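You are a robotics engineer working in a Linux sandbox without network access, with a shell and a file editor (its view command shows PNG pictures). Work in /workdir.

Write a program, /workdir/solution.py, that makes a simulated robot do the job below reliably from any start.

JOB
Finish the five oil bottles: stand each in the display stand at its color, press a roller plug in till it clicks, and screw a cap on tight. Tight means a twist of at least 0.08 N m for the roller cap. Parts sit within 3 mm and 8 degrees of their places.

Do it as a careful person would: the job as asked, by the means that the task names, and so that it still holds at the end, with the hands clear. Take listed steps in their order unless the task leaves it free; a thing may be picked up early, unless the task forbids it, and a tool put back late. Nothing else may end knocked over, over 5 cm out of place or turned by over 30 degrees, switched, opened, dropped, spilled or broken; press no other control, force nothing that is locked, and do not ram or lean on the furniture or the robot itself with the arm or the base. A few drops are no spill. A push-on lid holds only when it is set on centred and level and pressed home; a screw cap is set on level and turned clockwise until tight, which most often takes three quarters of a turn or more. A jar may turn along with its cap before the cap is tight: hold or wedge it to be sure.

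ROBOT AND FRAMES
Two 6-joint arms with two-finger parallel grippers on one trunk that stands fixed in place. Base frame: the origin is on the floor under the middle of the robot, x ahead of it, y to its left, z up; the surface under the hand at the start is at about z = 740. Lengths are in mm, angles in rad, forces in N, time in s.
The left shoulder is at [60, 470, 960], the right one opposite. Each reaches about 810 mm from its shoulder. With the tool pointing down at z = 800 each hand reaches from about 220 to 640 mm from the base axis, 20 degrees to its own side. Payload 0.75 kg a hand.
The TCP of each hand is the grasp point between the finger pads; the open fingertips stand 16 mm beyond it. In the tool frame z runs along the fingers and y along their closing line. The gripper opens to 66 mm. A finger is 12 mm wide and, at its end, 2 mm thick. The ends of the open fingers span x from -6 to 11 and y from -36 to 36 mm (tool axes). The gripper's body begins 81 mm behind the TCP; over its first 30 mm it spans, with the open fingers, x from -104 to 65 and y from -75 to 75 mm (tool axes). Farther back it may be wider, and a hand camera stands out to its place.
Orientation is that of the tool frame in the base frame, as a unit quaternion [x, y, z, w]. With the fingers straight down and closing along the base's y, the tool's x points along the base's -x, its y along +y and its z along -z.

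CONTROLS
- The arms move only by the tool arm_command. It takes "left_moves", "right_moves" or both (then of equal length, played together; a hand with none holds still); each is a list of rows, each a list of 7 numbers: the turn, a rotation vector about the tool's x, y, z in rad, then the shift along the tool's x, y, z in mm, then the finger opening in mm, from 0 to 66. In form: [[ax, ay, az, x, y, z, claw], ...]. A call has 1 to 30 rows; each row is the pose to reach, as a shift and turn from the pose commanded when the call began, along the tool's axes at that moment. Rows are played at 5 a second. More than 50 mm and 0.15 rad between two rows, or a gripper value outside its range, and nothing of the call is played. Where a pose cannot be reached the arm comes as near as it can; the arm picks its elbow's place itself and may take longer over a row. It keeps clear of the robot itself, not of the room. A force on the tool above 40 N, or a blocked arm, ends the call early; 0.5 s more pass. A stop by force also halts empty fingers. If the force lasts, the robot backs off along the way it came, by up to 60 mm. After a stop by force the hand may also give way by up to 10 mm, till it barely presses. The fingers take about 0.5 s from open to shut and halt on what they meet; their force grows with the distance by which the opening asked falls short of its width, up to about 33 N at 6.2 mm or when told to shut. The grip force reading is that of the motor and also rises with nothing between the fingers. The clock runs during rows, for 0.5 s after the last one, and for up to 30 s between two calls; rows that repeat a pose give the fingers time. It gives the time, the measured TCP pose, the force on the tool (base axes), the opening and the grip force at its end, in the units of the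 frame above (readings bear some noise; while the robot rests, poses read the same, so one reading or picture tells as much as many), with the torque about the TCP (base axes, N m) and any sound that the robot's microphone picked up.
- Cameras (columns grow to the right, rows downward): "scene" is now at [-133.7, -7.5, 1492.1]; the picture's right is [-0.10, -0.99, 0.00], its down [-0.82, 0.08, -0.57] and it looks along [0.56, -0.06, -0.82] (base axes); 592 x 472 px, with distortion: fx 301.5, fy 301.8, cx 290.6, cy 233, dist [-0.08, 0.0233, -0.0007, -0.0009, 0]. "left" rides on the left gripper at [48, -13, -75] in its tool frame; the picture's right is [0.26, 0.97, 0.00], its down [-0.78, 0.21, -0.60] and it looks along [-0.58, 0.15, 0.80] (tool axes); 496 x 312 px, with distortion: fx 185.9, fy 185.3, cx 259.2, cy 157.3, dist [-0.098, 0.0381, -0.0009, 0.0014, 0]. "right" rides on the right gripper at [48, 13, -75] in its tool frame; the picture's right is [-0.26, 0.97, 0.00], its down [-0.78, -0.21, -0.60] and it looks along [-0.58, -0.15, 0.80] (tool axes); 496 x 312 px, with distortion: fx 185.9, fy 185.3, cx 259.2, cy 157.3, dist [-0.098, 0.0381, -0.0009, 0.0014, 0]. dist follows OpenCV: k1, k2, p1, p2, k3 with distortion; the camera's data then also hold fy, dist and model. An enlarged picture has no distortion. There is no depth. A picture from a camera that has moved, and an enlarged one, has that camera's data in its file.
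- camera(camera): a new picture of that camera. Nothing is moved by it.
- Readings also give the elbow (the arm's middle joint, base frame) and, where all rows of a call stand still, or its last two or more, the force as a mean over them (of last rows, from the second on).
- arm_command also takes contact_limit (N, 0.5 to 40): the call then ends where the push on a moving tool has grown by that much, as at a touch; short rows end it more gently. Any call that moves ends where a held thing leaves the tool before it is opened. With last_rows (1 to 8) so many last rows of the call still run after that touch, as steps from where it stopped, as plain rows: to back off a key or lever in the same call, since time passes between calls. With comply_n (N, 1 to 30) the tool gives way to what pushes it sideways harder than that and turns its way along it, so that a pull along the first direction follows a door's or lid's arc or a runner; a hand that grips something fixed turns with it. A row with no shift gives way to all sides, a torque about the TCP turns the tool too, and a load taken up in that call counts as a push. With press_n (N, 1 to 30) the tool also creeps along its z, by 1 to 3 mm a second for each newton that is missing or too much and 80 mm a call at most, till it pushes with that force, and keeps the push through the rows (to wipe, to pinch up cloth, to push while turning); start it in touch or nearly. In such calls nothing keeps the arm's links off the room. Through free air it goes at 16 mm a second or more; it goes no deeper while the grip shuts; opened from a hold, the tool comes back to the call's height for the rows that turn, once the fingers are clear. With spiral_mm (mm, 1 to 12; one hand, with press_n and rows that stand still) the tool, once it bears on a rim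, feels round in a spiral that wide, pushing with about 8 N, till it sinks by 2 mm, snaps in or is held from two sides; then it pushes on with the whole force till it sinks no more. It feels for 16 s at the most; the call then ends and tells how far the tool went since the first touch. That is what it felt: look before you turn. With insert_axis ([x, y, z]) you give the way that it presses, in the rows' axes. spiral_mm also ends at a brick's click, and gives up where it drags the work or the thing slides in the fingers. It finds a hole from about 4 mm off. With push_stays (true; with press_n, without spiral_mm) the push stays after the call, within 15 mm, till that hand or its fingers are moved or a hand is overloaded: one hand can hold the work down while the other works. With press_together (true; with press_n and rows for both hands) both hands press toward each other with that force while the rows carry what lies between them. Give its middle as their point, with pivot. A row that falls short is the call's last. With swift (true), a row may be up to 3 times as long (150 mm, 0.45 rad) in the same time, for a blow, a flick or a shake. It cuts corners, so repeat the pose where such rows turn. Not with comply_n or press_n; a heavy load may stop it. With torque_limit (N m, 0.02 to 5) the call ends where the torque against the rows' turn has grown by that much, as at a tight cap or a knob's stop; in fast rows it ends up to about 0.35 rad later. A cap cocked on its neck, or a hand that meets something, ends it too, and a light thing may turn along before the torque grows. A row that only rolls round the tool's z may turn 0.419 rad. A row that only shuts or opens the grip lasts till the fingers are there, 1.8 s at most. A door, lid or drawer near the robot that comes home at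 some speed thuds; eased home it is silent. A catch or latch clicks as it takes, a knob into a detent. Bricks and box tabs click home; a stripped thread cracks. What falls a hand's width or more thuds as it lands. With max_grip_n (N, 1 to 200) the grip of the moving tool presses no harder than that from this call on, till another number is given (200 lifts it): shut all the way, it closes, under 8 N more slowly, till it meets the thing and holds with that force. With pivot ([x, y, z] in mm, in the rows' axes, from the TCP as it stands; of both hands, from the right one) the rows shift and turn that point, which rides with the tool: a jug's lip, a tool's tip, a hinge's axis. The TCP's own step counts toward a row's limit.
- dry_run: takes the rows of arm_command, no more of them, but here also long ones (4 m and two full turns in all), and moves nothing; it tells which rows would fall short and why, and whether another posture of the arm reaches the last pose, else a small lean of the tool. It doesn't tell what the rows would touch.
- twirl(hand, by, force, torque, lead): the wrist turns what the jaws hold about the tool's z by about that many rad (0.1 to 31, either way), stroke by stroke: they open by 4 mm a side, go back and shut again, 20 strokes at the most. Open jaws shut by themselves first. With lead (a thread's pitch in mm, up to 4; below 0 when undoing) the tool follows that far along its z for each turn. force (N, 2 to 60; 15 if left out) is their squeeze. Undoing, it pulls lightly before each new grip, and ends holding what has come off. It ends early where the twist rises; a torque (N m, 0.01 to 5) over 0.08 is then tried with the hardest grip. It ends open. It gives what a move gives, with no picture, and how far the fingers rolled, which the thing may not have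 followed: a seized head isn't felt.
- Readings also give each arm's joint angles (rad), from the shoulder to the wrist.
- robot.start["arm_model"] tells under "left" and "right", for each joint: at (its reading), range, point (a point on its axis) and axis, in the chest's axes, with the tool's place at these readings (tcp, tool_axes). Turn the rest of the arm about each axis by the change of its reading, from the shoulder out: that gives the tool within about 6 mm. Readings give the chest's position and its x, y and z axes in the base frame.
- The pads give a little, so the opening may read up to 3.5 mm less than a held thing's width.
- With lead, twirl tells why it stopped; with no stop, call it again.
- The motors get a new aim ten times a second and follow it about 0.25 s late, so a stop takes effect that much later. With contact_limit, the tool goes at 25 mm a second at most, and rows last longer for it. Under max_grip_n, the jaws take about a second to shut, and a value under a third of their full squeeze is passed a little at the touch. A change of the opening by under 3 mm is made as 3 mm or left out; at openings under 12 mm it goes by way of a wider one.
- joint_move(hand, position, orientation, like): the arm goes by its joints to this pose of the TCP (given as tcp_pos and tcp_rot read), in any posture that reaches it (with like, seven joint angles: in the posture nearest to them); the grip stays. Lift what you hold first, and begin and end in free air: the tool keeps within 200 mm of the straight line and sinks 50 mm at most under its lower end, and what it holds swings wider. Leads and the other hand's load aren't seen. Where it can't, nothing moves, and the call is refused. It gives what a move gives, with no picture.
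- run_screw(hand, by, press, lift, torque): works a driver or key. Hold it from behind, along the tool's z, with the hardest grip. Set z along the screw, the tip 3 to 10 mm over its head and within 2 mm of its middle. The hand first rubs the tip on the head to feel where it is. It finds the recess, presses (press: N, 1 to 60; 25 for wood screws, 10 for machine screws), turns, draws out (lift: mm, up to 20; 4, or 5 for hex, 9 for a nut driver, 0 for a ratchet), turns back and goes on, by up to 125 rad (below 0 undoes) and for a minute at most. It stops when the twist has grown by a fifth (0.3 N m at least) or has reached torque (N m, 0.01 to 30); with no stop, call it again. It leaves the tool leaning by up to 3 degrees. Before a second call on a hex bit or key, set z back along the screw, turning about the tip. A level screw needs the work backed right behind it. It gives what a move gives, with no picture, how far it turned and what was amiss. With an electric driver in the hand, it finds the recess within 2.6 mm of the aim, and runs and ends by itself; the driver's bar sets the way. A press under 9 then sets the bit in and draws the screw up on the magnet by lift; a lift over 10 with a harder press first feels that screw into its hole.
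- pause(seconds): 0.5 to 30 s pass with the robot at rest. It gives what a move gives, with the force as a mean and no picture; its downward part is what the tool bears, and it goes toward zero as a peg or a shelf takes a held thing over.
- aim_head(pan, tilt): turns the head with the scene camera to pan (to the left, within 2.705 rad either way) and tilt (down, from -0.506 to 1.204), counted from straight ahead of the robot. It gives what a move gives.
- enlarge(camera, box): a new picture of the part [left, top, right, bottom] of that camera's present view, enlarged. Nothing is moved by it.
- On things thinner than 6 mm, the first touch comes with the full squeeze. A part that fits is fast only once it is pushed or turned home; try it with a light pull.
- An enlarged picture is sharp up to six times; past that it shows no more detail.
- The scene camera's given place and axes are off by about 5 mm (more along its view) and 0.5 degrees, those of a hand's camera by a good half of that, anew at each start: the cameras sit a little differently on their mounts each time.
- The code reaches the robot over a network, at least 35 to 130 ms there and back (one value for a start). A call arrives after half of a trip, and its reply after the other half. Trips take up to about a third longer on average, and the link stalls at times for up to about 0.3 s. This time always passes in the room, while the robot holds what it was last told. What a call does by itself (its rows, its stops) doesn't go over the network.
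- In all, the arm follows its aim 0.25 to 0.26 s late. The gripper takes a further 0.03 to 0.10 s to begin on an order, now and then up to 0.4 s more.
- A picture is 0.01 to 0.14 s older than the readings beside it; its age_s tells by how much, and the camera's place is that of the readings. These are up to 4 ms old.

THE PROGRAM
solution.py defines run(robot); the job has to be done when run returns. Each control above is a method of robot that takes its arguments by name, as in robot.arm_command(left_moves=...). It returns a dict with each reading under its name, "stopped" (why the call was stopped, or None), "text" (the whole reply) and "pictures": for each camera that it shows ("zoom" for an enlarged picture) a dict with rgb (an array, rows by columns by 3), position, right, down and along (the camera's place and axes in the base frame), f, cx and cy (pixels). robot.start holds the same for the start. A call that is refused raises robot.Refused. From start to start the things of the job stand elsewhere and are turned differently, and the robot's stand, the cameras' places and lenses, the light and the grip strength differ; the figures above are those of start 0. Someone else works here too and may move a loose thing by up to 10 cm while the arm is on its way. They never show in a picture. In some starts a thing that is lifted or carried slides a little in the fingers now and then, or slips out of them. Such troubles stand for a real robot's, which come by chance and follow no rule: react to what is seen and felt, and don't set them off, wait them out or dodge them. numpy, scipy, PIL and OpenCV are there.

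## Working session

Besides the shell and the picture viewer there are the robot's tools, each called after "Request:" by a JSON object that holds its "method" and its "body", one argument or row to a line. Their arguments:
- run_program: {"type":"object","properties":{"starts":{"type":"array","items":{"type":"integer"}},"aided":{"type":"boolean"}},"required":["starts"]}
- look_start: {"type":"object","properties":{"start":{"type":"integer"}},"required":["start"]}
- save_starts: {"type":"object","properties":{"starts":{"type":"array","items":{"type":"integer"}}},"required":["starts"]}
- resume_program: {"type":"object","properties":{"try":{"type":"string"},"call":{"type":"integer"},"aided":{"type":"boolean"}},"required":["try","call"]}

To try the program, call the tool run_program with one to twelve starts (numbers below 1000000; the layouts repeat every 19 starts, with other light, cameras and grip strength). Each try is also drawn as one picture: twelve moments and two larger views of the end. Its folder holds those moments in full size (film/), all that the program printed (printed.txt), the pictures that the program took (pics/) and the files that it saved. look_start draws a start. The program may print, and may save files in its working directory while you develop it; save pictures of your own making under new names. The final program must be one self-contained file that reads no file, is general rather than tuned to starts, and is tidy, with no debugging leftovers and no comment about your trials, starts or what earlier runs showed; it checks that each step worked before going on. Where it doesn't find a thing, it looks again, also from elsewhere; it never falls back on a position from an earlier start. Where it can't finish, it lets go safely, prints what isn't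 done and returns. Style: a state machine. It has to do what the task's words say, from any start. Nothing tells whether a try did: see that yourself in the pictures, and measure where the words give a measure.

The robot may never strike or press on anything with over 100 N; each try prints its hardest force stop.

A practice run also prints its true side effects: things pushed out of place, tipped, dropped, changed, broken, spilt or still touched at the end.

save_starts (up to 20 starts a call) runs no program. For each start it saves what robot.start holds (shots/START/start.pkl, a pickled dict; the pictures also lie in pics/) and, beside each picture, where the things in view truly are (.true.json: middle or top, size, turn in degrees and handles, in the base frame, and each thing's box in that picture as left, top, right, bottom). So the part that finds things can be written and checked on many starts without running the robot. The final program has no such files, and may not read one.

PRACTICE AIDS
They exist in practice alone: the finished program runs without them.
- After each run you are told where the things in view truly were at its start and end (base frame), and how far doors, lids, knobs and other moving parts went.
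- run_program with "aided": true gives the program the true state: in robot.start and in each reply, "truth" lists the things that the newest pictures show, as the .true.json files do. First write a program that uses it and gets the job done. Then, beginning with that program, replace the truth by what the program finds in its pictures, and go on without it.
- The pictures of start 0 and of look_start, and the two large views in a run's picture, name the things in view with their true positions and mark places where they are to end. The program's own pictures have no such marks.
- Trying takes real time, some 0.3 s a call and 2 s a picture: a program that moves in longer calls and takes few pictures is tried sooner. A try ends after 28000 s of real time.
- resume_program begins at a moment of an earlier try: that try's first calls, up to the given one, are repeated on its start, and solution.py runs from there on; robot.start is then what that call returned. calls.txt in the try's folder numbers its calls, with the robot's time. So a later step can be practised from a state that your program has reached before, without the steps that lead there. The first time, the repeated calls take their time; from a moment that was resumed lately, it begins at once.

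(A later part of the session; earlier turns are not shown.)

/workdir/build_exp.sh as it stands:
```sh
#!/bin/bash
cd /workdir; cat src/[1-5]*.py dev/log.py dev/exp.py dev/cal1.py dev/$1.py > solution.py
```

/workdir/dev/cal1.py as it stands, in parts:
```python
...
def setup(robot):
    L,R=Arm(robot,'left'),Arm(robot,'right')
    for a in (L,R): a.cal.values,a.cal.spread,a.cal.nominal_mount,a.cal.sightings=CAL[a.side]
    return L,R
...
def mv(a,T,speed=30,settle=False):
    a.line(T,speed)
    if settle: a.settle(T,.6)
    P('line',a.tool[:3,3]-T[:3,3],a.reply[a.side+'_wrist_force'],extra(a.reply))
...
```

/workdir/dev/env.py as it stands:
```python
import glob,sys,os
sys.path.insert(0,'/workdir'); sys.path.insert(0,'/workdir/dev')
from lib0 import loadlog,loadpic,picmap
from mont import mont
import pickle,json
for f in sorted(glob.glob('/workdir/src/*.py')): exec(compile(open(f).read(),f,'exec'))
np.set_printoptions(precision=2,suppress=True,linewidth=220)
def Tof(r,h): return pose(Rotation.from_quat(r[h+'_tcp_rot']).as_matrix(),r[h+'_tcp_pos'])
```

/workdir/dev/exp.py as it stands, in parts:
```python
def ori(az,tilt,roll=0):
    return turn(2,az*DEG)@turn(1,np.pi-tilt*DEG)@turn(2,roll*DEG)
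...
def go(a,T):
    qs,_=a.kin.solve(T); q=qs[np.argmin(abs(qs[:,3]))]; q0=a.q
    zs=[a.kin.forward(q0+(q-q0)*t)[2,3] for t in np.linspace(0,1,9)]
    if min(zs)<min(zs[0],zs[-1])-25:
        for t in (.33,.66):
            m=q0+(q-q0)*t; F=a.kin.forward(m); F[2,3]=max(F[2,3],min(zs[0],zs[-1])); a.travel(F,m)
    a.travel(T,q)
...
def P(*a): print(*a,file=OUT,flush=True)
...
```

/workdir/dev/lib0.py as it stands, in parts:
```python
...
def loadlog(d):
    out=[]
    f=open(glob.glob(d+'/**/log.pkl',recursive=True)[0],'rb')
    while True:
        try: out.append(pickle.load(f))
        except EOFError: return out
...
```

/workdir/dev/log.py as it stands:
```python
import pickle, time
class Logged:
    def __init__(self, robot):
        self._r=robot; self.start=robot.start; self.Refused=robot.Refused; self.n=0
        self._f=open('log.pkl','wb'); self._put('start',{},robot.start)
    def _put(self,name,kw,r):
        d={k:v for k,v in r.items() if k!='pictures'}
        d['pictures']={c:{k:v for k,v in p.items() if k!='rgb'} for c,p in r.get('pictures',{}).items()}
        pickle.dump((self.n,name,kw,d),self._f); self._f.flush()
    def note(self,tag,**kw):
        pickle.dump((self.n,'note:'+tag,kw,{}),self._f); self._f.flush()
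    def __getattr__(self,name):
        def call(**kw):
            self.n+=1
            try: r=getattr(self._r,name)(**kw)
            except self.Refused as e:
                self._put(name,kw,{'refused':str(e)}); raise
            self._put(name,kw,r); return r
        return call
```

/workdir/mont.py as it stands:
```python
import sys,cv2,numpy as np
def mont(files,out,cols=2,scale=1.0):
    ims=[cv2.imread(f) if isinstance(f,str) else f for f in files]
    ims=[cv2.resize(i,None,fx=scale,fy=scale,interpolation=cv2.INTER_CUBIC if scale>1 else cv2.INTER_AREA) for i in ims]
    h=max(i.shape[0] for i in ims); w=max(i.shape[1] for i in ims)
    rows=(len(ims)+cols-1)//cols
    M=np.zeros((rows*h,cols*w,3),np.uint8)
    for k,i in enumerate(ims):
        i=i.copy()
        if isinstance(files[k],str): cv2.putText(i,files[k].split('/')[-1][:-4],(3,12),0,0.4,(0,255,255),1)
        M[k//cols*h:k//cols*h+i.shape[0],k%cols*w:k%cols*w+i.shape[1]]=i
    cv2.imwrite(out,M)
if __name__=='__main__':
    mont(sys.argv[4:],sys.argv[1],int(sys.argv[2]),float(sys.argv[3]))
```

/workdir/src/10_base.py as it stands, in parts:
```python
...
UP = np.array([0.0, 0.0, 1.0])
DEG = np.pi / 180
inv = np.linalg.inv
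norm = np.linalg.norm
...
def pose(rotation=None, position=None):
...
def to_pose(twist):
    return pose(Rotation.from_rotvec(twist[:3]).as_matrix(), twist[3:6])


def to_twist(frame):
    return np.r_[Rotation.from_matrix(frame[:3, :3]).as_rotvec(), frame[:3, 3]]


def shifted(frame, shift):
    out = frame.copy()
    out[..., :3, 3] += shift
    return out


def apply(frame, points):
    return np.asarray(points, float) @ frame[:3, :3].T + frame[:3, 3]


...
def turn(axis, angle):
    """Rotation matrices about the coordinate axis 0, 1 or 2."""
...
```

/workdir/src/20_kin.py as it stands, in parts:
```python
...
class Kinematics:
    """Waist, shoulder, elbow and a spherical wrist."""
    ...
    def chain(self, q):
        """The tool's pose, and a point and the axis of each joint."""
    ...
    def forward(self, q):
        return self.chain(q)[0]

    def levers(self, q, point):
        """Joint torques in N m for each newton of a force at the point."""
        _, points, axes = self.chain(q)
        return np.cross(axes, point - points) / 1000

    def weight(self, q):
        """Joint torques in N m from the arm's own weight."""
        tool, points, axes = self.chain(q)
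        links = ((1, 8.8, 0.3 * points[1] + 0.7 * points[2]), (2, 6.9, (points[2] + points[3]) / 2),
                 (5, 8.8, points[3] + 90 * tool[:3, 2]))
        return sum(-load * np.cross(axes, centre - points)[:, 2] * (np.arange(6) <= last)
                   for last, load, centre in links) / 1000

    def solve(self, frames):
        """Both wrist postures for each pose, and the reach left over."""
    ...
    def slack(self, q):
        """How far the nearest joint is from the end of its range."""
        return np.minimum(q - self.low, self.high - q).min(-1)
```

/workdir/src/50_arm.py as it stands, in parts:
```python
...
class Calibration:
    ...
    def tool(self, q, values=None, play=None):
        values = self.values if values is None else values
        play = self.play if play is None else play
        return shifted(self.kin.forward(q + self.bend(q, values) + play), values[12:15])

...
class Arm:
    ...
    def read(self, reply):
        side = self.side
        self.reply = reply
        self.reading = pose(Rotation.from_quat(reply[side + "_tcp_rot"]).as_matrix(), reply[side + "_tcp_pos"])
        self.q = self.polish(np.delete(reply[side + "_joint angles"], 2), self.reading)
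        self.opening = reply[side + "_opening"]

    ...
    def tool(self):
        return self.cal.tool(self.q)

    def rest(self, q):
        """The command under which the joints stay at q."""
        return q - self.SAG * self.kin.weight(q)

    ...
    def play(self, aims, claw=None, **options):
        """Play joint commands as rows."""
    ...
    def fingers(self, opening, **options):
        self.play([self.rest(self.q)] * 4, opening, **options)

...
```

```bash
cd /workdir; cat > /tmp/a.py <<'E'
exec(open('/workdir/dev/env.py').read())
d='runs/014_start1'
lg=loadlog(d); st=lg[0][3]; kin=Kinematics(st['arm_model']['right'],st['chest position'])
D=pickle.load(open(d+'/data.pkl','rb'))
np.set_printoptions(formatter={'float':lambda x:'%6.1f'%x})
T0=kin.forward(D[0][0]); Q0=kin.forward(D[3][1]); print(D[0][0]*1000)
for i in list(range(3,24))+list(range(109,135))+list(range(179,200)):
    a,q=D[i][:2]
    Tc=kin.forward(a); Tq=kin.forward(q)
    print(i,(a-D[0][0])*1000,(q-a)*1000,Tc[:3,3],Tq[:3,3]-Tc[:3,3])
E
python3 /tmp/a.py
```

```text
[ 834.5  673.1 1117.8  -53.5  757.1   52.4]
3 [   0.0    0.0    0.0    0.0    0.0    0.0] [  -0.1   29.3    5.7    1.3    3.8   -2.9] [ 494.0   -1.9  926.6] [  -2.3   -2.4  -21.4]
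4 [   1.0    0.0    0.0    0.0    0.0    0.0] [  -1.1   29.2    5.6    1.3    4.0   -2.9] [ 493.5   -1.5  926.6] [  -1.8   -2.8  -21.3]
5 [   2.0    0.0    0.0    0.0    0.0    0.0] [  -2.1   29.1    5.5    1.3    4.1   -2.9] [ 493.0   -1.1  926.6] [  -1.3   -3.2  -21.2]
6 [   3.0    0.0    0.0    0.0    0.0    0.0] [  -2.1   29.2    5.3   -2.1    3.5   -0.5] [ 492.6   -0.6  926.6] [  -0.9   -3.5  -21.1]
7 [   4.0    0.0    0.0    0.0    0.0    0.0] [  -3.0   29.1    4.3   -2.1    4.5   -0.4] [ 492.1   -0.2  926.6] [  -0.4   -3.8  -20.8]
8 [   5.0    0.0    0.0    0.0    0.0    0.0] [  -2.8   29.1    3.6   -1.3    4.5    0.6] [ 491.6    0.2  926.6] [  -0.4   -3.5  -20.5]
9 [   6.0    0.0    0.0    0.0    0.0    0.0] [  -1.9   28.4    4.2   -1.0    4.4   -0.8] [ 491.2    0.7  926.6] [  -1.0   -3.2  -20.3]
10 [   7.0    0.0    0.0    0.0    0.0    0.0] [  -2.2   28.6    3.9   -1.0    4.7   -1.8] [ 490.7    1.1  926.6] [  -0.8   -3.3  -20.3]
11 [   8.0    0.0    0.0    0.0    0.0    0.0] [  -3.0   28.5    3.8   -1.1    4.9   -1.6] [ 490.2    1.5  926.6] [  -0.4   -3.6  -20.2]
12 [   9.0    0.0    0.0    0.0    0.0    0.0] [  -3.5   29.1    3.0   -1.3    4.9   -1.1] [ 489.8    2.0  926.6] [  -0.1   -3.8  -20.3]
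13 [  10.0    0.0    0.0    0.0    0.0    0.0] [  -3.1   27.8    4.5    0.3    4.5   -2.2] [ 489.3    2.4  926.6] [  -0.6   -3.6  -20.0]
14 [   9.0    0.0    0.0    0.0    0.0    0.0] [  -1.8   27.7    4.3    0.2    4.7   -1.9] [ 489.8    2.0  926.6] [  -1.1   -3.0  -19.9]
15 [   8.0    0.0    0.0    0.0    0.0    0.0] [  -0.7   27.8    3.8    0.2    5.0   -1.8] [ 490.2    1.5  926.6] [  -1.6   -2.5  -19.8]
16 [   7.0    0.0    0.0    0.0    0.0    0.0] [   0.5   27.0    5.4   -1.2    3.0    0.8] [ 490.7    1.1  926.6] [  -2.1   -2.1  -19.7]
17 [   6.0    0.0    0.0    0.0    0.0    0.0] [   1.5   26.9    5.7   -1.2    2.5    0.8] [ 491.2    0.7  926.6] [  -2.5   -1.6  -19.7]
18 [   5.0    0.0    0.0    0.0    0.0    0.0] [   2.5   26.8    5.6   -1.2    2.7    0.8] [ 491.6    0.2  926.6] [  -3.0   -1.2  -19.6]
19 [   4.0    0.0    0.0    0.0    0.0    0.0] [   3.3   26.4    6.3   -0.4    2.2   -2.4] [ 492.1   -0.2  926.6] [  -3.5   -0.9  -19.6]
20 [   3.0    0.0    0.0    0.0    0.0    0.0] [   3.2   27.3    5.1   -5.3    1.2    3.8] [ 492.6   -0.6  926.6] [  -2.7   -1.1  -19.6]
21 [   2.0    0.0    0.0    0.0    0.0    0.0] [   3.9   26.9    6.2   -5.3    0.7    3.6] [ 493.0   -1.1  926.6] [  -3.1   -0.8  -19.7]
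22 [   1.0    0.0    0.0    0.0    0.0    0.0] [   4.2   26.1    6.9   -4.9    0.8    2.8] [ 493.5   -1.5  926.6] [  -3.4   -0.8  -19.5]
23 [   0.0    0.0    0.0    0.0    0.0    0.0] [   5.0   26.0    6.8   -4.8    1.0    2.6] [ 494.0   -1.9  926.6] [  -3.8   -0.4  -19.4]
109 [   0.0    0.0    0.0    3.0    0.0    0.0] [   1.0   19.2   -3.3   -6.3    1.7    2.1] [ 493.7   -1.7  926.5] [   0.0   -0.3  -11.0]
110 [   0.0    0.0    0.0    6.0    0.0    0.0] [   0.9   19.2   -2.5   -2.2    0.4    2.9] [ 493.4   -1.4  926.5] [  -0.4   -0.0  -11.3]
111 [   0.0    0.0    0.0    9.0    0.0    0.0] [   1.0   19.4   -1.1    1.4    0.7    1.4] [ 493.1   -1.1  926.5] [  -1.0    0.1  -12.0]
112 [   0.0    0.0    0.0   12.0    0.0    0.0] [   1.0   19.5   -1.0   -1.6    0.5    1.4] [ 492.8   -0.8  926.5] [  -0.7   -0.1  -12.1]
113 [   0.0    0.0    0.0   15.0    0.0    0.0] [   0.9   20.2   -1.9   -3.7    2.4    1.5] [ 492.5   -0.6  926.5] [  -0.5   -0.5  -12.4]
114 [   0.0    0.0    0.0   18.0    0.0    0.0] [   0.7   20.0   -1.1   -0.2    4.4    0.7] [ 492.1   -0.3  926.5] [  -1.1   -0.7  -12.8]
115 [   0.0    0.0    0.0   21.0    0.0    0.0] [   0.7   20.0   -1.1   -3.2    4.4    0.7] [ 491.8   -0.0  926.4] [  -0.8   -1.0  -12.7]
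116 [   0.0    0.0    0.0   24.0    0.0    0.0] [   0.7   20.1   -1.2   -6.2    4.4    0.7] [ 491.5    0.2  926.4] [  -0.5   -1.2  -12.8]
117 [   0.0    0.0    0.0   27.0    0.0    0.0] [   0.2   20.9   -3.0   -3.0   11.3   -0.2] [ 491.2    0.5  926.4] [  -1.1   -1.7  -13.3]
118 [   0.0    0.0    0.0   30.0    0.0    0.0] [   0.1   21.6   -1.7    0.6    1.9    0.1] [ 490.9    0.8  926.4] [  -0.6   -0.5  -13.3]
119 [   0.0    0.0    0.0   27.0    0.0    0.0] [  -0.0   21.4   -0.1    3.6    0.9   -0.0] [ 491.2    0.5  926.4] [  -1.0   -0.4  -13.7]
120 [   0.0    0.0    0.0   24.0    0.0    0.0] [   0.5   21.5   -0.6   -0.6   10.7   -1.5] [ 491.5    0.2  926.4] [  -1.8   -1.8  -14.6]
121 [   0.0    0.0    0.0   21.0    0.0    0.0] [   0.4   21.7   -1.4    2.5   11.3   -1.6] [ 491.8   -0.0  926.4] [  -2.0   -1.5  -14.5]
122 [   0.0    0.0    0.0   18.0    0.0    0.0] [  -0.0   21.0    0.7   -0.9    4.2   -1.2] [ 492.1   -0.3  926.5] [  -1.0   -1.4  -14.2]
123 [   0.0    0.0    0.0   15.0    0.0    0.0] [   0.1   21.4    0.4    2.1    4.1   -1.1] [ 492.5   -0.6  926.5] [  -1.3   -1.0  -14.3]
124 [   0.0    0.0    0.0   12.0    0.0    0.0] [  -0.0   21.4    1.0    5.1    3.6   -1.2] [ 492.8   -0.8  926.5] [  -1.6   -0.8  -14.5]
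125 [   0.0    0.0    0.0    9.0    0.0    0.0] [  -0.3   21.5    1.2    8.2    3.4   -1.4] [ 493.1   -1.1  926.5] [  -1.9   -0.7  -14.6]
126 [   0.0    0.0    0.0    6.0    0.0    0.0] [   0.1   21.8    0.7    0.6    7.1    1.2] [ 493.4   -1.4  926.5] [  -1.6   -1.6  -14.9]
127 [   0.0    0.0    0.0    3.0    0.0    0.0] [  -0.1   21.5    1.1    3.7    7.0    1.1] [ 493.7   -1.7  926.5] [  -1.9   -1.4  -14.9]
128 [   0.0    0.0    0.0    0.0    0.0    0.0] [  -0.0   22.1    1.8    1.5    1.4   -0.4] [ 494.0   -1.9  926.6] [  -1.2   -1.1  -15.0]
129 [   0.0    0.0    0.0   -3.0    0.0    0.0] [  -0.0   22.0    2.9    4.5    0.7   -0.4] [ 494.3   -2.2  926.6] [  -1.6   -0.9  -15.3]
130 [   0.0    0.0    0.0   -6.0    0.0    0.0] [  -0.2   21.7    3.7    7.5    0.0   -0.4] [ 494.6   -2.5  926.6] [  -1.9   -0.7  -15.4]
131 [   0.0    0.0    0.0   -9.0    0.0    0.0] [  -0.2   22.2    3.2    4.4   -2.4   -1.7] [ 494.9   -2.7  926.6] [  -1.2   -0.6  -15.2]
132 [   0.0    0.0    0.0  -12.0    0.0    0.0] [  -0.3   22.1    3.1   -0.0    8.0    0.4] [ 495.2   -3.0  926.7] [  -1.8   -2.4  -16.2]
133 [   0.0    0.0    0.0  -15.0    0.0    0.0] [  -0.2   22.6    1.4    3.0    8.9    0.4] [ 495.5   -3.3  926.7] [  -2.0   -1.9  -16.0]
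134 [   0.0    0.0    0.0  -18.0    0.0    0.0] [  -0.2   22.5    2.5   -1.0    6.5    1.6] [ 495.8   -3.6  926.7] [  -1.5   -2.1  -16.0]
179 [   0.0    0.0    0.0    0.0    0.0    3.0] [   0.6   24.6   -0.4   -2.7    6.2    2.1] [ 494.0   -1.9  926.6] [  -1.3   -1.5  -16.2]
180 [   0.0    0.0    0.0    0.0    0.0    6.0] [   0.4   24.3    0.5   -1.3    5.3    0.9] [ 494.0   -1.9  926.6] [  -1.4   -1.5  -16.3]
181 [   0.0    0.0    0.0    0.0    0.0    9.0] [   0.3   24.1    1.7   -1.3    4.1   -2.2] [ 494.0   -1.9  926.6] [  -1.4   -1.6  -16.5]
182 [   0.0    0.0    0.0    0.0    0.0   12.0] [   0.8   24.2    1.8   -3.5    4.0    2.8] [ 494.0   -1.9  926.6] [  -1.4   -1.6  -16.6]
183 [   0.0    0.0    0.0    0.0    0.0   15.0] [   0.9   24.0    2.1   -3.5    3.9   -0.1] [ 494.0   -1.9  926.6] [  -1.5   -1.6  -16.6]
184 [   0.0    0.0    0.0    0.0    0.0   18.0] [   0.9   23.9    2.9   -3.7    2.7    3.7] [ 494.0   -1.9  926.6] [  -1.5   -1.6  -16.7]
185 [   0.0    0.0    0.0    0.0    0.0   21.0] [   0.9   23.6    2.7   -3.7    3.1    0.7] [ 494.0   -1.9  926.6] [  -1.5   -1.6  -16.5]
186 [   0.0    0.0    0.0    0.0    0.0   24.0] [   0.4   24.1    1.4   -1.5    3.1   -3.7] [ 494.0   -1.9  926.6] [  -1.3   -1.3  -16.3]
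187 [   0.0    0.0    0.0    0.0    0.0   27.0] [   0.5   23.7    2.1   -1.7    2.3    0.1] [ 494.0   -1.9  926.6] [  -1.3   -1.3  -16.2]
188 [   0.0    0.0    0.0    0.0    0.0   30.0] [   0.4   23.8    2.5   -1.7    1.6   -2.9] [ 494.0   -1.9  926.6] [  -1.3   -1.3  -16.4]
189 [   0.0    0.0    0.0    0.0    0.0   27.0] [   0.5   23.5    3.4   -1.7    1.3    0.1] [ 494.0   -1.9  926.6] [  -1.4   -1.4  -16.5]
190 [   0.0    0.0    0.0    0.0    0.0   24.0] [   0.5   23.6    3.5   -1.7    1.1    3.1] [ 494.0   -1.9  926.6] [  -1.4   -1.4  -16.6]
191 [   0.0    0.0    0.0    0.0    0.0   21.0] [   0.6   23.5    4.0   -1.8    0.8    6.3] [ 494.0   -1.9  926.6] [  -1.5   -1.4  -16.7]
192 [   0.0    0.0    0.0    0.0    0.0   18.0] [   0.0   24.3    2.6    6.5    6.5   -6.1] [ 494.0   -1.9  926.6] [  -2.5   -1.5  -17.3]
193 [   0.0    0.0    0.0    0.0    0.0   15.0] [  -0.2   24.9    0.5    6.6    7.7   -3.4] [ 494.0   -1.9  926.6] [  -2.2   -1.4  -17.0]
194 [   0.0    0.0    0.0    0.0    0.0   12.0] [   0.0   24.7    0.2   -1.3    9.1    1.8] [ 494.0   -1.9  926.6] [  -1.6   -2.1  -16.8]
195 [   0.0    0.0    0.0    0.0    0.0    9.0] [   0.0   24.7    0.2   -1.3    9.1    4.8] [ 494.0   -1.9  926.6] [  -1.6   -2.1  -16.8]
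196 [   0.0    0.0    0.0    0.0    0.0    6.0] [   0.2   24.9   -0.2   -1.3    9.2    7.9] [ 494.0   -1.9  926.6] [  -1.6   -2.0  -16.8]
197 [   0.0    0.0    0.0    0.0    0.0    3.0] [   0.3   24.5    0.8   -3.1    7.9    7.3] [ 494.0   -1.9  926.6] [  -1.5   -2.1  -16.8]
198 [   0.0    0.0    0.0    0.0    0.0    0.0] [   0.4   24.6    0.8   -3.2    7.3    9.7] [ 494.0   -1.9  926.6] [  -1.5   -2.0  -16.8]
199 [   0.0    0.0    0.0    0.0    0.0   -3.0] [   0.7   24.5    1.1   -3.3    6.9   13.0] [ 494.0   -1.9  926.6] [  -1.6   -1.9  -16.8]
```

```bash
cd /workdir && cat > /tmp/a.py <<'E'
exec(open('/workdir/dev/env.py').read())
d='runs/014_start1'
lg=loadlog(d); st=lg[0][3]; kin=Kinematics(st['arm_model']['right'],st['chest position'])
D=pickle.load(open(d+'/data.pkl','rb'))
C=np.array([kin.forward(x[0]) for x in D])
H=np.array([kin.forward(np.r_[x[0][:3],x[1][3:]]) for x in D])
e=Rotation.from_matrix(H[:,:3,:3]@C[:,:3,:3].transpose(0,2,1)).as_rotvec(); e-=e.mean(0)
rows=[kw['right_moves'][-1] for n,name,kw,r in lg if name=='arm_command']
C0=C[0]@inv(to_pose(np.array(rows[0])))
res=[]
for rr in (None,1e-4,1e-3):
  Cs=[];c=C0
  for r in rows:
    r=np.array(r[:6]); 
    if rr: r[:3]=np.round(r[:3]/rr)*rr
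    c=c@to_pose(r); Cs.append(c)
  Cs=np.array(Cs)
  for yaw in range(0,360,15):
    W=turn(2,yaw*DEG)
    for name,f in (('rotvec',lambda r:r.as_rotvec()),('quat',lambda r:r.as_quat(canonical=True)),('xyz',lambda r:r.as_euler('xyz'))):
        v=f(Rotation.from_matrix(W@Cs[:,:3,:3])); h=f(Rotation.from_matrix(W@H[:,:3,:3]))-v
        h=np.diff(h,axis=0)
        for step in (.004,.005,1/128,.5*DEG,.01,DEG,.02):
            z=np.diff(np.exp(2j*np.pi*v/step),axis=0)
            s=abs((z*h).sum(0))/np.sqrt((abs(z)**2).sum(0)*(h**2).sum(0))*1.41
            res.append((round(s.mean(),2),s.round(2),rr,yaw,name,step))
res.sort(key=lambda r:-r[0])
for r in res[:12]: print(r)
E
python3 /tmp/a.py
```

```text
(np.float64(0.31), array([0.59, 0.31, 0.29, 0.05]), 0.001, 135, 'quat', 0.02)
(np.float64(0.3), array([0.59, 0.31, 0.26, 0.05]), None, 135, 'quat', 0.02)
(np.float64(0.3), array([0.59, 0.32, 0.26, 0.04]), 0.0001, 135, 'quat', 0.02)
(np.float64(0.29), array([0.57, 0.27, 0.28, 0.04]), 0.001, 135, 'quat', 0.017453292519943295)
(np.float64(0.28), array([0.57, 0.19, 0.29, 0.05]), None, 135, 'quat', 0.017453292519943295)
(np.float64(0.27), array([0.57, 0.17, 0.29, 0.05]), 0.0001, 135, 'quat', 0.017453292519943295)
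(np.float64(0.25), array([0.37, 0.12, 0.25]), None, 315, 'xyz', 0.008726646259971648)
(np.float64(0.25), array([0.36, 0.13, 0.27]), 0.001, 0, 'xyz', 0.008726646259971648)
(np.float64(0.25), array([0.36, 0.13, 0.27]), 0.001, 15, 'xyz', 0.008726646259971648)
(np.float64(0.25), array([0.36, 0.13, 0.27]), 0.001, 30, 'xyz', 0.008726646259971648)
(np.float64(0.25), array([0.36, 0.13, 0.27]), 0.001, 45, 'xyz', 0.008726646259971648)
(np.float64(0.25), array([0.36, 0.13, 0.27]), 0.001, 60, 'xyz', 0.008726646259971648)
```

```bash
cd /workdir; cat > /tmp/a.py <<'E'
exec(open('/workdir/dev/env.py').read())
d='runs/014_start1'
lg=loadlog(d); st=lg[0][3]; kin=Kinematics(st['arm_model']['right'],st['chest position'])
D=pickle.load(open(d+'/data.pkl','rb'))
np.set_printoptions(formatter={'float':lambda x:'%5.1f'%x})
H=np.array([kin.forward(x[1]) for x in D]); C=np.array([kin.forward(x[0]) for x in D])
for i in list(range(109,144))+list(range(179,214)):
    w=to_twist(H[i]@inv(H[i-1]))[:3]*1000
    if norm(w)>2.5: print(i,'cmd',to_twist(C[i]@inv(C[0]))[:3]*1000,'got',to_twist(H[i]@inv(H[178]))[:3]*1000,'jump',w,'tool',H[i][:3,:3].T@w)
E
python3 /tmp/a.py
```

```text
110 cmd [  3.9   4.3  -1.3] got [ 15.1  -2.0  -3.1] jump [  5.2   5.2  -2.4] tool [ -4.9  -0.1   6.0]
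111 cmd [  5.9   6.5  -2.0] got [ 17.6   3.3  -3.3] jump [  2.5   5.4  -0.2] tool [ -4.6   1.9   3.2]
114 cmd [ 11.8  13.0  -3.9] got [ 18.9  11.3  -5.1] jump [  2.0   6.0  -1.1] tool [ -4.2   2.8   4.1]
117 cmd [ 17.7  19.5  -5.9] got [ 18.2  19.3  -6.5] jump [ -0.6   8.0  -1.4] tool [ -3.7   6.0   4.0]
118 cmd [ 19.7  21.7  -6.6] got [ 28.1  19.3  -8.1] jump [  9.9  -0.1  -1.7] tool [ -4.9  -7.1   5.1]
120 cmd [ 15.7  17.4  -5.2] got [ 15.5  20.0  -5.0] jump [-12.3   0.5   3.2] tool [  5.2   9.2  -7.1]
122 cmd [ 11.8  13.0  -3.9] got [ 15.7  11.9  -4.0] jump [  0.4  -8.2   1.0] tool [  4.3  -6.0  -3.8]
126 cmd [  3.9   4.3  -1.3] got [  7.1   7.6  -3.5] jump [ -8.5  -4.4   0.6] tool [  7.3   3.0  -5.3]
128 cmd [ -0.0  -0.0   0.0] got [  6.3   0.5  -0.8] jump [ -0.7  -7.1   2.8] tool [  3.3  -4.5  -5.3]
131 cmd [ -5.9  -6.5   2.0] got [  3.5  -5.8   1.8] jump [ -2.7  -6.4   2.6] tool [  4.1  -2.6  -5.6]
132 cmd [ -7.9  -8.7   2.6] got [ -8.0  -3.7   1.2] jump [-11.6   2.1  -0.6] tool [  5.7   9.8  -3.3]
134 cmd [-11.8 -13.0   3.9] got [-10.8  -9.4   2.1] jump [ -2.9  -5.6   0.9] tool [  4.6  -1.8  -3.9]
136 cmd [-15.7 -17.4   5.2] got [-14.4 -15.9   3.1] jump [ -3.7  -6.5   1.0] tool [  5.6  -1.9  -4.6]
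138 cmd [-19.7 -21.7   6.6] got [-17.7 -21.8   5.6] jump [ -3.3  -6.0   2.5] tool [  4.3  -1.9  -5.5]
139 cmd [-15.7 -17.4   5.2] got [-10.3 -21.0   3.7] jump [  7.4   0.8  -1.8] tool [ -3.7  -4.7   4.8]
140 cmd [-11.8 -13.0   3.9] got [ -3.2 -11.4   4.2] jump [  7.1   9.6   0.5] tool [-10.3   1.5   5.9]
142 cmd [ -3.9  -4.3   1.3] got [  1.4  -4.0  -0.8] jump [  4.7   7.4  -4.9] tool [ -4.6   1.9   8.7]
143 cmd [ -0.0  -0.0   0.0] got [  5.7  -2.3  -1.4] jump [  4.3   1.7  -0.6] tool [ -3.2  -1.9   2.8]
179 cmd [  1.2   1.2  -2.5] got [  2.0   2.9  -4.0] jump [  2.0   2.9  -4.0] tool [ -0.8   0.7   5.2]
180 cmd [  2.4   2.3  -5.0] got [  3.8   4.4  -6.0] jump [  1.8   1.5  -2.0] tool [ -0.9  -0.2   3.0]
182 cmd [  4.8   4.7  -9.9] got [  5.5   5.7 -11.7] jump [  1.6   1.4  -5.7] tool [  1.3  -0.0   6.0]
184 cmd [  7.3   7.0 -14.9] got [  8.4   7.8 -17.3] jump [  2.9   2.1  -5.6] tool [  0.0  -0.5   6.6]
187 cmd [ 10.9  10.5 -22.4] got [ 12.9  10.3 -22.7] jump [  3.0   2.0  -5.6] tool [  0.0  -0.6   6.6]
192 cmd [  7.3   7.0 -14.9] got [  8.3  14.1 -12.6] jump [ -4.3   3.6  10.1] tool [ -5.0   5.5  -8.9]
194 cmd [  4.8   4.7  -9.9] got [  3.6   9.5 -12.4] jump [ -4.9  -4.3   0.3] tool [  5.4   0.4  -3.7]
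197 cmd [  1.2   1.2  -2.5] got [  1.6   6.3  -8.6] jump [ -2.1  -3.1   3.7] tool [  1.1  -0.8  -5.1]
200 cmd [ -2.4  -2.3   5.0] got [ -0.5   2.2  -2.6] jump [ -2.4  -3.5   5.3] tool [  0.7  -0.9  -6.7]
202 cmd [ -4.8  -4.7   9.9] got [ -1.4  -1.3   3.5] jump [ -0.8  -3.5   6.1] tool [ -0.7  -2.0  -6.8]
205 cmd [ -8.5  -8.2  17.4] got [ -4.0  -2.3   7.0] jump [ -2.5  -1.1   3.5] tool [  0.2   0.9  -4.3]
207 cmd [-10.9 -10.5  22.4] got [ -7.9  -6.7  12.9] jump [ -3.9  -4.3   6.0] tool [  1.7  -0.4  -8.1]
210 cmd [ -7.3  -7.0  14.9] got [ -4.3  -3.1  11.6] jump [  4.5   2.9  -2.7] tool [ -2.9  -1.2   5.1]
211 cmd [ -4.8  -4.7   9.9] got [ -1.8   0.1   6.1] jump [  2.6   3.2  -5.5] tool [ -0.5   0.5   6.9]
213 cmd [ -0.0  -0.0   0.0] got [  1.0   0.6   2.0] jump [  2.9   0.4  -4.1] tool [  0.3  -1.7   4.7]
```

```bash
cd /workdir && cat > dev/e7.py <<'E'
def run(robot):
    robot=Logged(robot); L,R=setup(robot)
    rng=np.random.default_rng(0); data=[]; con=[]
    def rec(lst,aim): lst.append((aim.copy(),R.q.copy(),R.reply['right_wrist_force'],R.reply['right_ft_torque'],R.reply['time_s']))
    n=0
    while n<26:
        az=rng.uniform(0,35); r=rng.uniform(250,720)
        T=pose(ori(az+rng.uniform(-70,70),rng.uniform(0,60)),[60+r*np.cos(az*DEG),-470+r*np.sin(az*DEG),rng.uniform(900,930)])
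        qs,left=R.kin.solve(T)
        if T[0,3]>520 or left<15 or qs[0,4]<.4 or abs(qs[0,3])>1.5 or R.kin.slack(qs[0])<.15 or left>330: continue
        try: go(R,T)
        except Trouble as e: P(e,qs[0]); continue
        n+=1; b=R.rest(R.q)
        for s in (1,-1):
            a=b+s*np.array([.02,-.06,.04,.03,.03,.03]); R.play([(a+b)/2]+[a]*8); rec(data,a)
    pickle.dump(data,open('data.pkl','wb'))
    K=np.array([43,265,227,10.4,37,10.4])
    for T in (pose(ori(20,35),[520,-420,757]),pose(ori(50,30),[520,-420,757]),pose(ori(10,0),[400,-420,757])):
        go(R,shifted(T,[0,0,80])); R.fingers(0); mv(R,T,20); q0=R.q.copy()
        for f in list(range(0,25,3))+list(range(21,-1,-3)):
            a=R.rest(q0)+R.kin.levers(q0,apply(R.reading,[0,0,15]))@(-f*UP)/K
            try: R.play([a]*5)
            except Trouble as e: P(e); break
            rec(con,a); P(f,R.tool[:3,3]-T[:3,3],R.reply['right_wrist_force'],(R.q-q0)*1000)
        mv(R,shifted(T,[0,0,80]))
    pickle.dump(con,open('con.pkl','wb'))
E
./build_exp.sh e7
```

```text
(no output)
```

Request:
{"method": "resume_program", "body": {
  "try": "runs/006_start1",
  "call": 133
}}

```text
start 1: the program ran to its end; ended at 501 s after 151 calls; force stops 0; side effects: none; picture: runs/015_start1/film.png
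truly, at the start (base frame, mm): lavender blend bottle middle [308.0, 154.0, 783.0], turned 16.0 degrees; mint blend bottle middle [405.0, 263.0, 783.0], turned 121.0 degrees; rose blend bottle middle [380.0, 6.0, 783.0], turned -163.0 degrees; lemon blend bottle middle [331.0, 240.0, 783.0], turned -94.0 degrees; juniper blend bottle middle [410.0, 189.0, 783.0], turned 103.0 degrees; roller plug middle [370.0, -64.0, 756.0], turned -65.0 degrees; roller cap middle [426.0, -158.0, 759.0], turned -6.0 degrees; roller plug middle [397.0, -116.0, 756.0], turned -97.0 degrees; roller cap middle [437.0, -235.0, 765.0], turned 0.0 degrees; roller plug middle [327.0, -191.0, 756.0], turned -21.0 degrees; roller cap middle [437.0, -285.0, 765.0], turned 0.0 degrees; roller plug middle [406.0, -210.0, 756.0], turned 88.0 degrees; roller cap middle [529.0, -192.0, 759.0], turned -27.0 degrees; roller plug middle [352.0, -345.0, 747.0], turned -125.0 degrees; roller cap middle [594.0, -251.0, 750.0], turned 88.0 degrees; display stand middle [482.0, -10.0, 763.0], turned -90.0 degrees
truly, at the end (base frame, mm): lavender blend bottle middle [308.0, 154.0, 783.0], turned 16.0 degrees; mint blend bottle middle [494.0, 35.0, 791.0], turned 106.0 degrees; rose blend bottle middle [494.0, -12.0, 791.0], turned -154.0 degrees; lemon blend bottle middle [495.0, -59.0, 791.0], turned -105.0 degrees; juniper blend bottle middle [410.0, 189.0, 783.0], turned 103.0 degrees; roller plug middle [370.0, -64.0, 756.0], turned -65.0 degrees; roller cap middle [426.0, -158.0, 759.0], turned -6.0 degrees; roller plug middle [397.0, -116.0, 756.0], turned -97.0 degrees; roller cap middle [437.0, -235.0, 765.0], turned 0.0 degrees; roller plug middle [327.0, -191.0, 756.0], turned -21.0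 degrees; roller cap middle [437.0, -285.0, 765.0], turned 0.0 degrees; roller plug middle [406.0, -210.0, 756.0], turned 88.0 degrees; roller cap middle [529.0, -192.0, 759.0], turned -27.0 degrees; roller plug middle [352.0, -345.0, 747.0], turned -125.0 degrees; roller cap middle [594.0, -251.0, 750.0], turned 88.0 degrees; blue face towel middle [767.0, -437.0, 760.0], its own corners [[747.0, -339.0, 766.0], [834.0, -363.0, 743.0], [799.0, -380.0, 753.0], [629.0, -501.0, 743.0]], 27% lying open
```

```bash
cd /workdir && cat $(ls -d runs/* | tail -1)/out.txt
```

```text
line [ 2.14 -0.11  3.02] [1.3, -0.3, 0.4] 
0 [ 2.11 -0.09  3.11] [3.2, -0.1, -2.4] [-1.03 -0.07  0.04 -5.62  2.22  3.34]
3 [ 1.98 -0.06  2.97] [1.1, -0.7, 0.2] [ 0.68 -0.34 -0.45 -8.39 -2.28  2.83]
6 [ 1.39 -1.15  2.94] [1.5, 0.2, 1.1] [-0.19 -1.87  1.4  -7.81 -6.    0.37]
9 [ 0.9  -1.18  2.99] [3.3, 0.0, 2.5] [  0.01  -3.08   1.3  -28.46  -8.44  16.89]
12 [ 0.39 -1.5   2.99] [3.2, 1.7, 4.4] [  1.1   -4.59   1.25 -45.47 -14.29  28.59]
15 [ 0.26 -1.53  3.01] [4.2, 2.4, 7.3] [  3.45  -5.36   2.25 -29.94 -19.15  17.87]
18 [-0.02 -1.53  3.01] [3.8, 3.3, 7.8] [  4.83  -6.14   3.05 -25.94 -22.31  10.07]
21 [-0.08 -1.6   2.87] [6.3, 4.0, 8.2] [  4.12  -5.78   2.46 -36.44 -21.69  13.96]
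24 [ 0.08 -1.63  2.78] [6.2, 4.0, 12.8] [  7.36  -5.89   2.24 -17.99 -28.69  -7.5 ]
21 [-0.04 -1.62  2.78] [5.4, 4.6, 10.1] [  6.48  -5.9    2.46 -23.76 -26.8   -2.04]
18 [-0.09 -1.58  2.73] [2.2, 2.0, 12.0] [  6.77  -5.97   1.86 -32.79 -28.04  13.88]
15 [-0.17 -1.6   2.65] [-1.2, 2.6, 12.4] [  7.04  -5.89   2.23 -28.05 -28.47  13.02]
12 [-0.25 -1.67  2.65] [-5.6, 1.3, 13.4] [  5.15  -5.54   4.29 -10.49 -22.59  -7.91]
9 [-0.   -1.82  2.69] [-3.6, 1.4, 9.8] [  3.02  -4.77   4.86  -1.1  -17.18  -9.66]
6 [ 0.02 -1.79  2.88] [-4.2, 0.4, 4.3] [ -0.05  -4.62   4.55 -18.79 -10.69   6.91]
3 [ 0.48 -1.28  3.29] [-0.9, -0.2, 2.8] [ -1.3   -4.45   3.   -32.79  -5.94  27.05]
0 [ 0.63 -0.36  3.58] [-2.7, -1.0, 0.4] [ -0.6   -4.61   2.07 -43.6   -3.56  41.53]
line [0.97 1.35 1.17] [4.2, 0.5, -2.3] 
line [1.04 1.61 3.04] [-1.8, 2.5, -0.7] 
0 [1.16 1.71 3.27] [1.0, 1.0, -2.0] [-0.17 -0.17 -0.36  0.74  1.03 -4.86]
3 [0.66 1.5  3.08] [0.2, 0.1, 0.8] [  1.8   -1.13  -1.37 -16.79  -0.44   9.24]
6 [0.61 1.49 3.06] [3.3, 1.1, 2.1] [  2.48  -1.16  -2.51 -23.57  -0.15   9.91]
9 [-0.07  1.48  2.69] [4.4, 1.9, 4.4] [  5.33  -2.3   -2.   -38.77  -3.73  10.04]
12 [-0.05  1.48  2.59] [10.0, 1.7, 5.9] [  5.97  -2.53  -1.17 -37.97  -6.06   7.45]
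15 [-0.21  1.56  2.52] [9.2, 3.5, 9.4] [  8.64  -3.86  -0.14 -45.75 -11.01   2.05]
18 [-0.24  1.66  2.49] [11.9, 4.7, 8.3] [ 10.3   -4.48  -0.02 -51.15 -13.53  -0.16]
21 [-1.22  1.03  2.47] [8.1, 4.9, 11.7] [ 12.17  -6.47  -1.44 -79.74 -13.05   8.09]
24 [-1.3   1.03  2.39] [11.8, 5.3, 13.4] [ 11.89  -6.34  -0.88 -77.29 -13.13  -5.63]
21 [-1.35  1.04  2.52] [12.5, 4.2, 11.7] [ 11.35  -6.76   0.22 -72.72 -13.18  -3.96]
18 [-1.26  1.05  2.62] [13.4, 3.0, 10.1] [ 11.25  -6.85   0.06 -72.22 -12.98   3.17]
15 [-1.42  0.95  2.66] [5.1, 3.9, 9.6] [  9.05  -6.31   0.3  -65.56  -9.3    6.61]
12 [-1.58  0.77  2.8 ] [1.8, 2.1, 6.9] [  6.72  -6.08   0.66 -59.44  -5.66  10.55]
9 [-1.49  0.59  2.77] [-0.1, 1.1, 7.4] [  3.71  -5.14   2.14 -43.69  -3.53   4.33]
6 [-1.02  1.    3.12] [0.9, 0.8, 3.4] [  3.07  -5.06   3.02 -30.91  -3.32   3.1 ]
3 [-0.17  1.6   3.86] [-1.5, 0.0, 1.9] [  2.81  -5.39   3.11 -17.83  -2.88   2.07]
0 [1.34 2.41 4.64] [2.4, -0.9, 0.0] [ 2.25 -4.65  2.68  3.9  -2.75 -1.49]
line [ 1.19 -0.1   0.74] [2.7, -0.8, -2.3] 
line [-1.71 -0.44  0.03] [1.4, 1.2, 2.1] 
0 [-1.61 -0.4   0.02] [2.0, 0.4, -0.4] [ 2.18 -0.28  0.67 -6.56 -1.72  7.53]
3 [-1.6  -0.43  0.02] [2.2, -0.4, 1.5] [-1.37 -0.53  1.12  4.25 -2.59 -5.05]
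6 [-1.69 -0.43  0.02] [2.3, 1.0, 3.6] [-1.22 -0.69  1.47  3.87 -2.73 -4.61]
9 [-1.69 -0.43 -0.08] [4.4, 0.5, 3.4] [-1.22 -0.39  1.45  3.87 -2.98 -4.61]
12 [-1.69 -0.54 -0.08] [5.5, 2.1, 3.9] [-1.64 -1.08  2.93  4.21 -5.58 -5.32]
15 [-1.69 -0.54 -0.19] [10.5, 3.2, 8.3] [-1.64 -0.84  3.08  4.2  -6.15 -5.31]
18 [-1.69 -0.53 -0.19] [9.7, 2.9, 10.5] [-2.49 -1.62  4.72  6.99 -9.11 -8.42]
21 [-1.71 -0.51 -0.2 ] [9.9, 1.7, 10.0] [ 0.81 -1.45  4.44 -3.19 -8.57  3.3 ]
24 [-1.79 -0.55 -0.19] [10.9, 2.9, 11.4] [-1.58 -1.74  4.99  4.02 -9.08 -5.09]
21 [-2.5  -0.62 -0.07] [0.8, -0.1, 8.3] [-1.63 -1.29  3.28  4.55 -2.09 -5.6 ]
18 [-2.49 -0.59 -0.16] [3.3, -0.5, 10.5] [-2.26 -0.97  3.17  6.73 -2.21 -7.86]
15 [-2.49 -0.69 -0.16] [6.8, -0.4, 8.8] [-2.53 -0.99  3.22  6.66 -2.23 -8.05]
12 [-2.5  -0.62 -0.07] [7.9, -0.7, 6.0] [-1.63 -1.34  3.39  4.55 -2.26 -5.6 ]
9 [-2.6  -0.61 -0.06] [-0.3, -0.3, 3.2] [-1.58 -1.44  3.57  4.56 -2.09 -5.56]
6 [-2.6  -0.61  0.04] [-3.6, -1.7, 3.5] [-1.52 -1.69  3.48  4.37 -1.66 -5.27]
3 [-2.41 -0.73  0.03] [-0.4, 0.1, 0.6] [-0.88 -1.34  2.76  1.03 -1.24 -1.92]
0 [-2.9  -0.81  0.25] [-4.6, -1.2, -1.4] [-0.95 -2.05  2.94  1.2   1.59 -2.14]
line [1.1  0.04 0.82] [6.0, 1.9, 0.2] 
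```

```bash
cd /workdir; cat > /tmp/a.py <<'E'
exec(open('/workdir/dev/env.py').read())
d='runs/015_start1'
lg=loadlog(d); st=lg[0][3]; kin=Kinematics(st['arm_model']['right'],st['chest position'])
D=pickle.load(open(d+'/data.pkl','rb')); Cn=pickle.load(open(d+'/con.pkl','rb'))
lag=np.array([x[1]-x[0] for x in D])*1000; Q=np.array([x[1] for x in D])
def lev(q):
    T,p,ax=kin.chain(q)
    return np.array([-np.cross(ax,v)[:,2] for v in (p[2]-p[1],p[3]-p[2],T[:3,2]*200,T[:3,0]*200)]).T/1000
LV=np.array([lev(q) for q in Q]); W=np.array([kin.weight(q) for q in Q])
for j in range(6):
    for s in (0,1):
        X=np.c_[np.ones(26),W[s::2,j]]; c=np.linalg.lstsq(X,lag[s::2,j],rcond=None)[0]
        X2=np.c_[np.ones(26),LV[s::2,j]]; c2=np.linalg.lstsq(X2,lag[s::2,j],rcond=1e-4)[0]
        print(j,s,c,round((lag[s::2,j]-X@c).std(),1),c2,round((lag[s::2,j]-X2@c2).std(),1))
def tau(x):
    T,pts,ax=kin.chain(x[1]); return kin.levers(x[1],pts[3])@np.array(x[2])+ax@np.array(x[3])
TA=np.array([tau(x) for x in D]); print(TA[0::2].mean(0),TA[1::2].mean(0),TA[0::2].std(0))
TC=np.array([tau(x) for x in Cn]); LC=np.array([x[1]-x[0] for x in Cn])
for j in range(6):
    X=np.c_[np.kron(np.eye(3),np.ones((17,1))),LC[:,j]]; c=np.linalg.lstsq(X,TC[:,j],rcond=None)[0]; print(j,c,(TC[:,j]-X@c).std())
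print(np.c_[LC[:17,1:5]*1000,TC[:17,1:5]])
E
python3 /tmp/a.py
```

```text
0 0 [-1.8  0. ] 2.0 [-1.8  0.   0.   0.   0. ] 2.0
0 1 [1.63 0.  ] 2.6 [1.63 0.   0.   0.   0.  ] 2.6
1 0 [10.82  4.21] 2.0 [ 19.55 100.36  15.43 -11.59  -7.46] 1.9
1 1 [-3.38  1.15] 2.6 [  7.76  42.42 -38.67 -42.25 -22.04] 2.4
2 0 [ 2.17 -1.36] 2.6 [ -6.41 -30.4   31.06   2.99  15.64] 2.3
2 1 [3.37 3.16] 3.4 [-4.63 -1.25 77.24 18.18 19.34] 3.4
3 0 [-2.78 12.05] 2.8 [-2.61  0.    0.   36.76 -8.85] 2.7
3 1 [ 2.02 10.67] 4.1 [  2.65   0.    -0.    19.75 -17.42] 3.9
4 0 [-2.22 11.66] 2.8 [ -1.79  48.01 -22.22  19.12 -25.8 ] 2.0
4 1 [2.67 2.27] 3.4 [  3.87 -10.68  -1.26  16.22   1.53] 3.4
5 0 [-3.97  0.  ] 4.4 [ -2.82  11.34  -7.39   0.   601.11] 4.2
5 1 [ 1.67 -0.  ] 5.4 [ -0.16 -22.97  -0.87   0.   227.66] 5.2
[-0.15  2.13 -1.29 -0.08 -0.21 -0.06] [ 0.11 -1.26  1.62  0.07  0.2   0.06] [0.18 0.33 0.16 0.02 0.05 0.03]
0 [  0.04  -0.06   0.17 164.79] 0.30194248554525227
1 [ -1.98  -2.48  -2.23 124.16] 0.5080720580330019
2 [  0.03  -0.88  -1.51 203.05] 0.7164796753071352
3 [0.06 0.04 0.   2.8 ] 0.08039383515772044
4 [-0.01  0.08  0.06 13.99] 0.19164740278164497
5 [0.03 0.01 0.01 1.02] 0.06531795755012831
[[ 21.35   3.74  -6.22   1.14   0.69  -0.53   0.05   0.05]
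 [ 15.82  -0.15  -4.29   2.6   -0.24  -0.44  -0.05   0.26]
 [  9.04  -1.7    0.98   4.84  -0.52  -0.64   0.04   0.03]
 [  2.6   -5.18 -15.45   8.07  -1.15  -1.39   0.12   0.22]
 [ -4.14  -8.61 -27.98   8.    -1.88  -1.72   0.1    0.34]
 [-10.12 -10.97  -8.21   8.77  -2.88  -2.36   0.01   0.34]
 [-16.13 -13.53   0.2   11.36  -3.11  -2.41   0.14   0.31]
 [-20.98 -17.48  -5.88  17.69  -3.36  -3.15   0.15   0.31]
 [-26.32 -21.07  16.95  16.42  -4.99  -3.81   0.08   0.31]
 [-21.11 -17.49   6.64  12.51  -3.86  -3.06   0.14  -0.09]
 [-15.94 -14.7   -6.8    5.5   -4.4   -2.46   0.01   0.21]
 [-10.63 -10.95  -6.49  -0.7   -4.2   -1.41  -0.04  -0.11]
 [ -5.04  -5.51   6.63  -0.61  -4.32  -0.31  -0.08  -0.19]
 [  0.97  -1.56  11.62  -0.97  -3.09  -0.28  -0.02  -0.21]
 [  6.34   1.5  -10.53  -0.25  -1.26   0.57   0.05  -0.21]
 [ 11.74   3.33 -28.95  -1.25  -0.88  -0.09  -0.03  -0.26]
 [ 16.82   5.78 -44.2   -4.64   0.04   0.74   0.06  -0.2 ]]
```

```bash
cd /workdir && cat > /tmp/a.py <<'E'
exec(open('/workdir/dev/env.py').read())
d='runs/015_start1'
lg=loadlog(d); st=lg[0][3]; kin=Kinematics(st['arm_model']['right'],st['chest position'])
Cn=pickle.load(open(d+'/con.pkl','rb'))
np.set_printoptions(precision=3)
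print(len(Cn))
for i in (0,8,17,25,34,42):
    a,q,F,M,t=Cn[i]; T,p,ax=kin.chain(q); print(i,a,q,F,M,T[:3,3],p[3],kin.forward(a)[:3,3])
E
python3 /tmp/a.py; sed -n '/^def run/,$p' runs/015_start1/solution.py | tail -13; head -3 dev/exp.py; head -12 runs/015_start1/out.txt
```

```text
51
0 [ 0.04   0.522  2.095  1.988  0.175 -2.279] [ 0.039  0.544  2.099  1.982  0.177 -2.276] [3.2, -0.1, -2.4] [0.06, -0.03, -0.03] [ 514.605 -420.204  756.612] [ 409.676 -456.424  922.378] [ 520.499 -419.791  767.392]
8 [ 0.04   0.564  2.122  1.953  0.129 -2.278] [ 0.047  0.538  2.101  1.97   0.146 -2.287] [6.2, 4.0, 12.8] [0.24, -0.27, 0.03] [ 512.717 -421.906  756.516] [ 409.184 -453.508  924.094] [ 497.113 -428.701  738.573]
17 [-0.052  0.57   1.922  0.975  0.471 -1.795] [-0.052  0.593  1.926  0.974  0.472 -1.799] [1.0, 1.0, -2.0] [-0.1, -0.08, 0.0] [ 517.815 -418.997  757.609] [ 451.716 -490.575  931.701] [ 523.957 -419.306  768.923]
25 [-0.052  0.612  1.948  0.868  0.46  -1.795] [-0.04   0.587  1.925  0.895  0.457 -1.8  ] [11.8, 5.3, 13.4] [0.35, -0.13, -0.04] [ 515.798 -419.6    757.1  ] [ 452.229 -485.859  934.212] [ 499.699 -425.364  739.934]
34 [ 0.159  0.405  2.147 -0.026  0.548 -0.017] [ 0.161  0.424  2.151 -0.032  0.546 -0.01 ] [2.0, 0.4, -0.4] [0.02, 0.2, -0.02] [ 399.11  -418.204  756.305] [ 394.524 -415.574  955.735] [ 404.242 -417.464  763.382]
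42 [ 0.159  0.436  2.165 -0.022  0.55  -0.017] [ 0.157  0.422  2.156 -0.022  0.539 -0.023] [10.9, 2.9, 11.4] [-0.04, 0.12, 0.01] [ 398.911 -418.404  756.108] [ 393.65  -417.001  955.533] [ 389.587 -419.447  749.905]
        for s in (1,-1):
            a=b+s*np.array([.02,-.06,.04,.03,.03,.03]); R.play([(a+b)/2]+[a]*8); rec(data,a)
    pickle.dump(data,open('data.pkl','wb'))
    K=np.array([43,265,227,10.4,37,10.4])
    for T in (pose(ori(20,35),[520,-420,757]),pose(ori(50,30),[520,-420,757]),pose(ori(10,0),[400,-420,757])):
        go(R,shifted(T,[0,0,80])); R.fingers(0); mv(R,T,20); q0=R.q.copy()
        for f in list(range(0,25,3))+list(range(21,-1,-3)):
            a=R.rest(q0)+R.kin.levers(q0,apply(R.reading,[0,0,15]))@(-f*UP)/K
            try: R.play([a]*5)
            except Trouble as e: P(e); break
            rec(con,a); P(f,R.tool[:3,3]-T[:3,3],R.reply['right_wrist_force'],(R.q-q0)*1000)
        mv(R,shifted(T,[0,0,80]))
    pickle.dump(con,open('con.pkl','wb'))
def ori(az,tilt,roll=0):
    return turn(2,az*DEG)@turn(1,np.pi-tilt*DEG)@turn(2,roll*DEG)
def extra(r):
line [ 2.14 -0.11  3.02] [1.3, -0.3, 0.4] 
0 [ 2.11 -0.09  3.11] [3.2, -0.1, -2.4] [-1.03 -0.07  0.04 -5.62  2.22  3.34]
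3 [ 1.98 -0.06  2.97] [1.1, -0.7, 0.2] [ 0.68 -0.34 -0.45 -8.39 -2.28  2.83]
6 [ 1.39 -1.15  2.94] [1.5, 0.2, 1.1] [-0.19 -1.87  1.4  -7.81 -6.    0.37]
9 [ 0.9  -1.18  2.99] [3.3, 0.0, 2.5] [  0.01  -3.08   1.3  -28.46  -8.44  16.89]
12 [ 0.39 -1.5   2.99] [3.2, 1.7, 4.4] [  1.1   -4.59   1.25 -45.47 -14.29  28.59]
15 [ 0.26 -1.53  3.01] [4.2, 2.4, 7.3] [  3.45  -5.36   2.25 -29.94 -19.15  17.87]
18 [-0.02 -1.53  3.01] [3.8, 3.3, 7.8] [  4.83  -6.14   3.05 -25.94 -22.31  10.07]
21 [-0.08 -1.6   2.87] [6.3, 4.0, 8.2] [  4.12  -5.78   2.46 -36.44 -21.69  13.96]
24 [ 0.08 -1.63  2.78] [6.2, 4.0, 12.8] [  7.36  -5.89   2.24 -17.99 -28.69  -7.5 ]
21 [-0.04 -1.62  2.78] [5.4, 4.6, 10.1] [  6.48  -5.9    2.46 -23.76 -26.8   -2.04]
18 [-0.09 -1.58  2.73] [2.2, 2.0, 12.0] [  6.77  -5.97   1.86 -32.79 -28.04  13.88]
```

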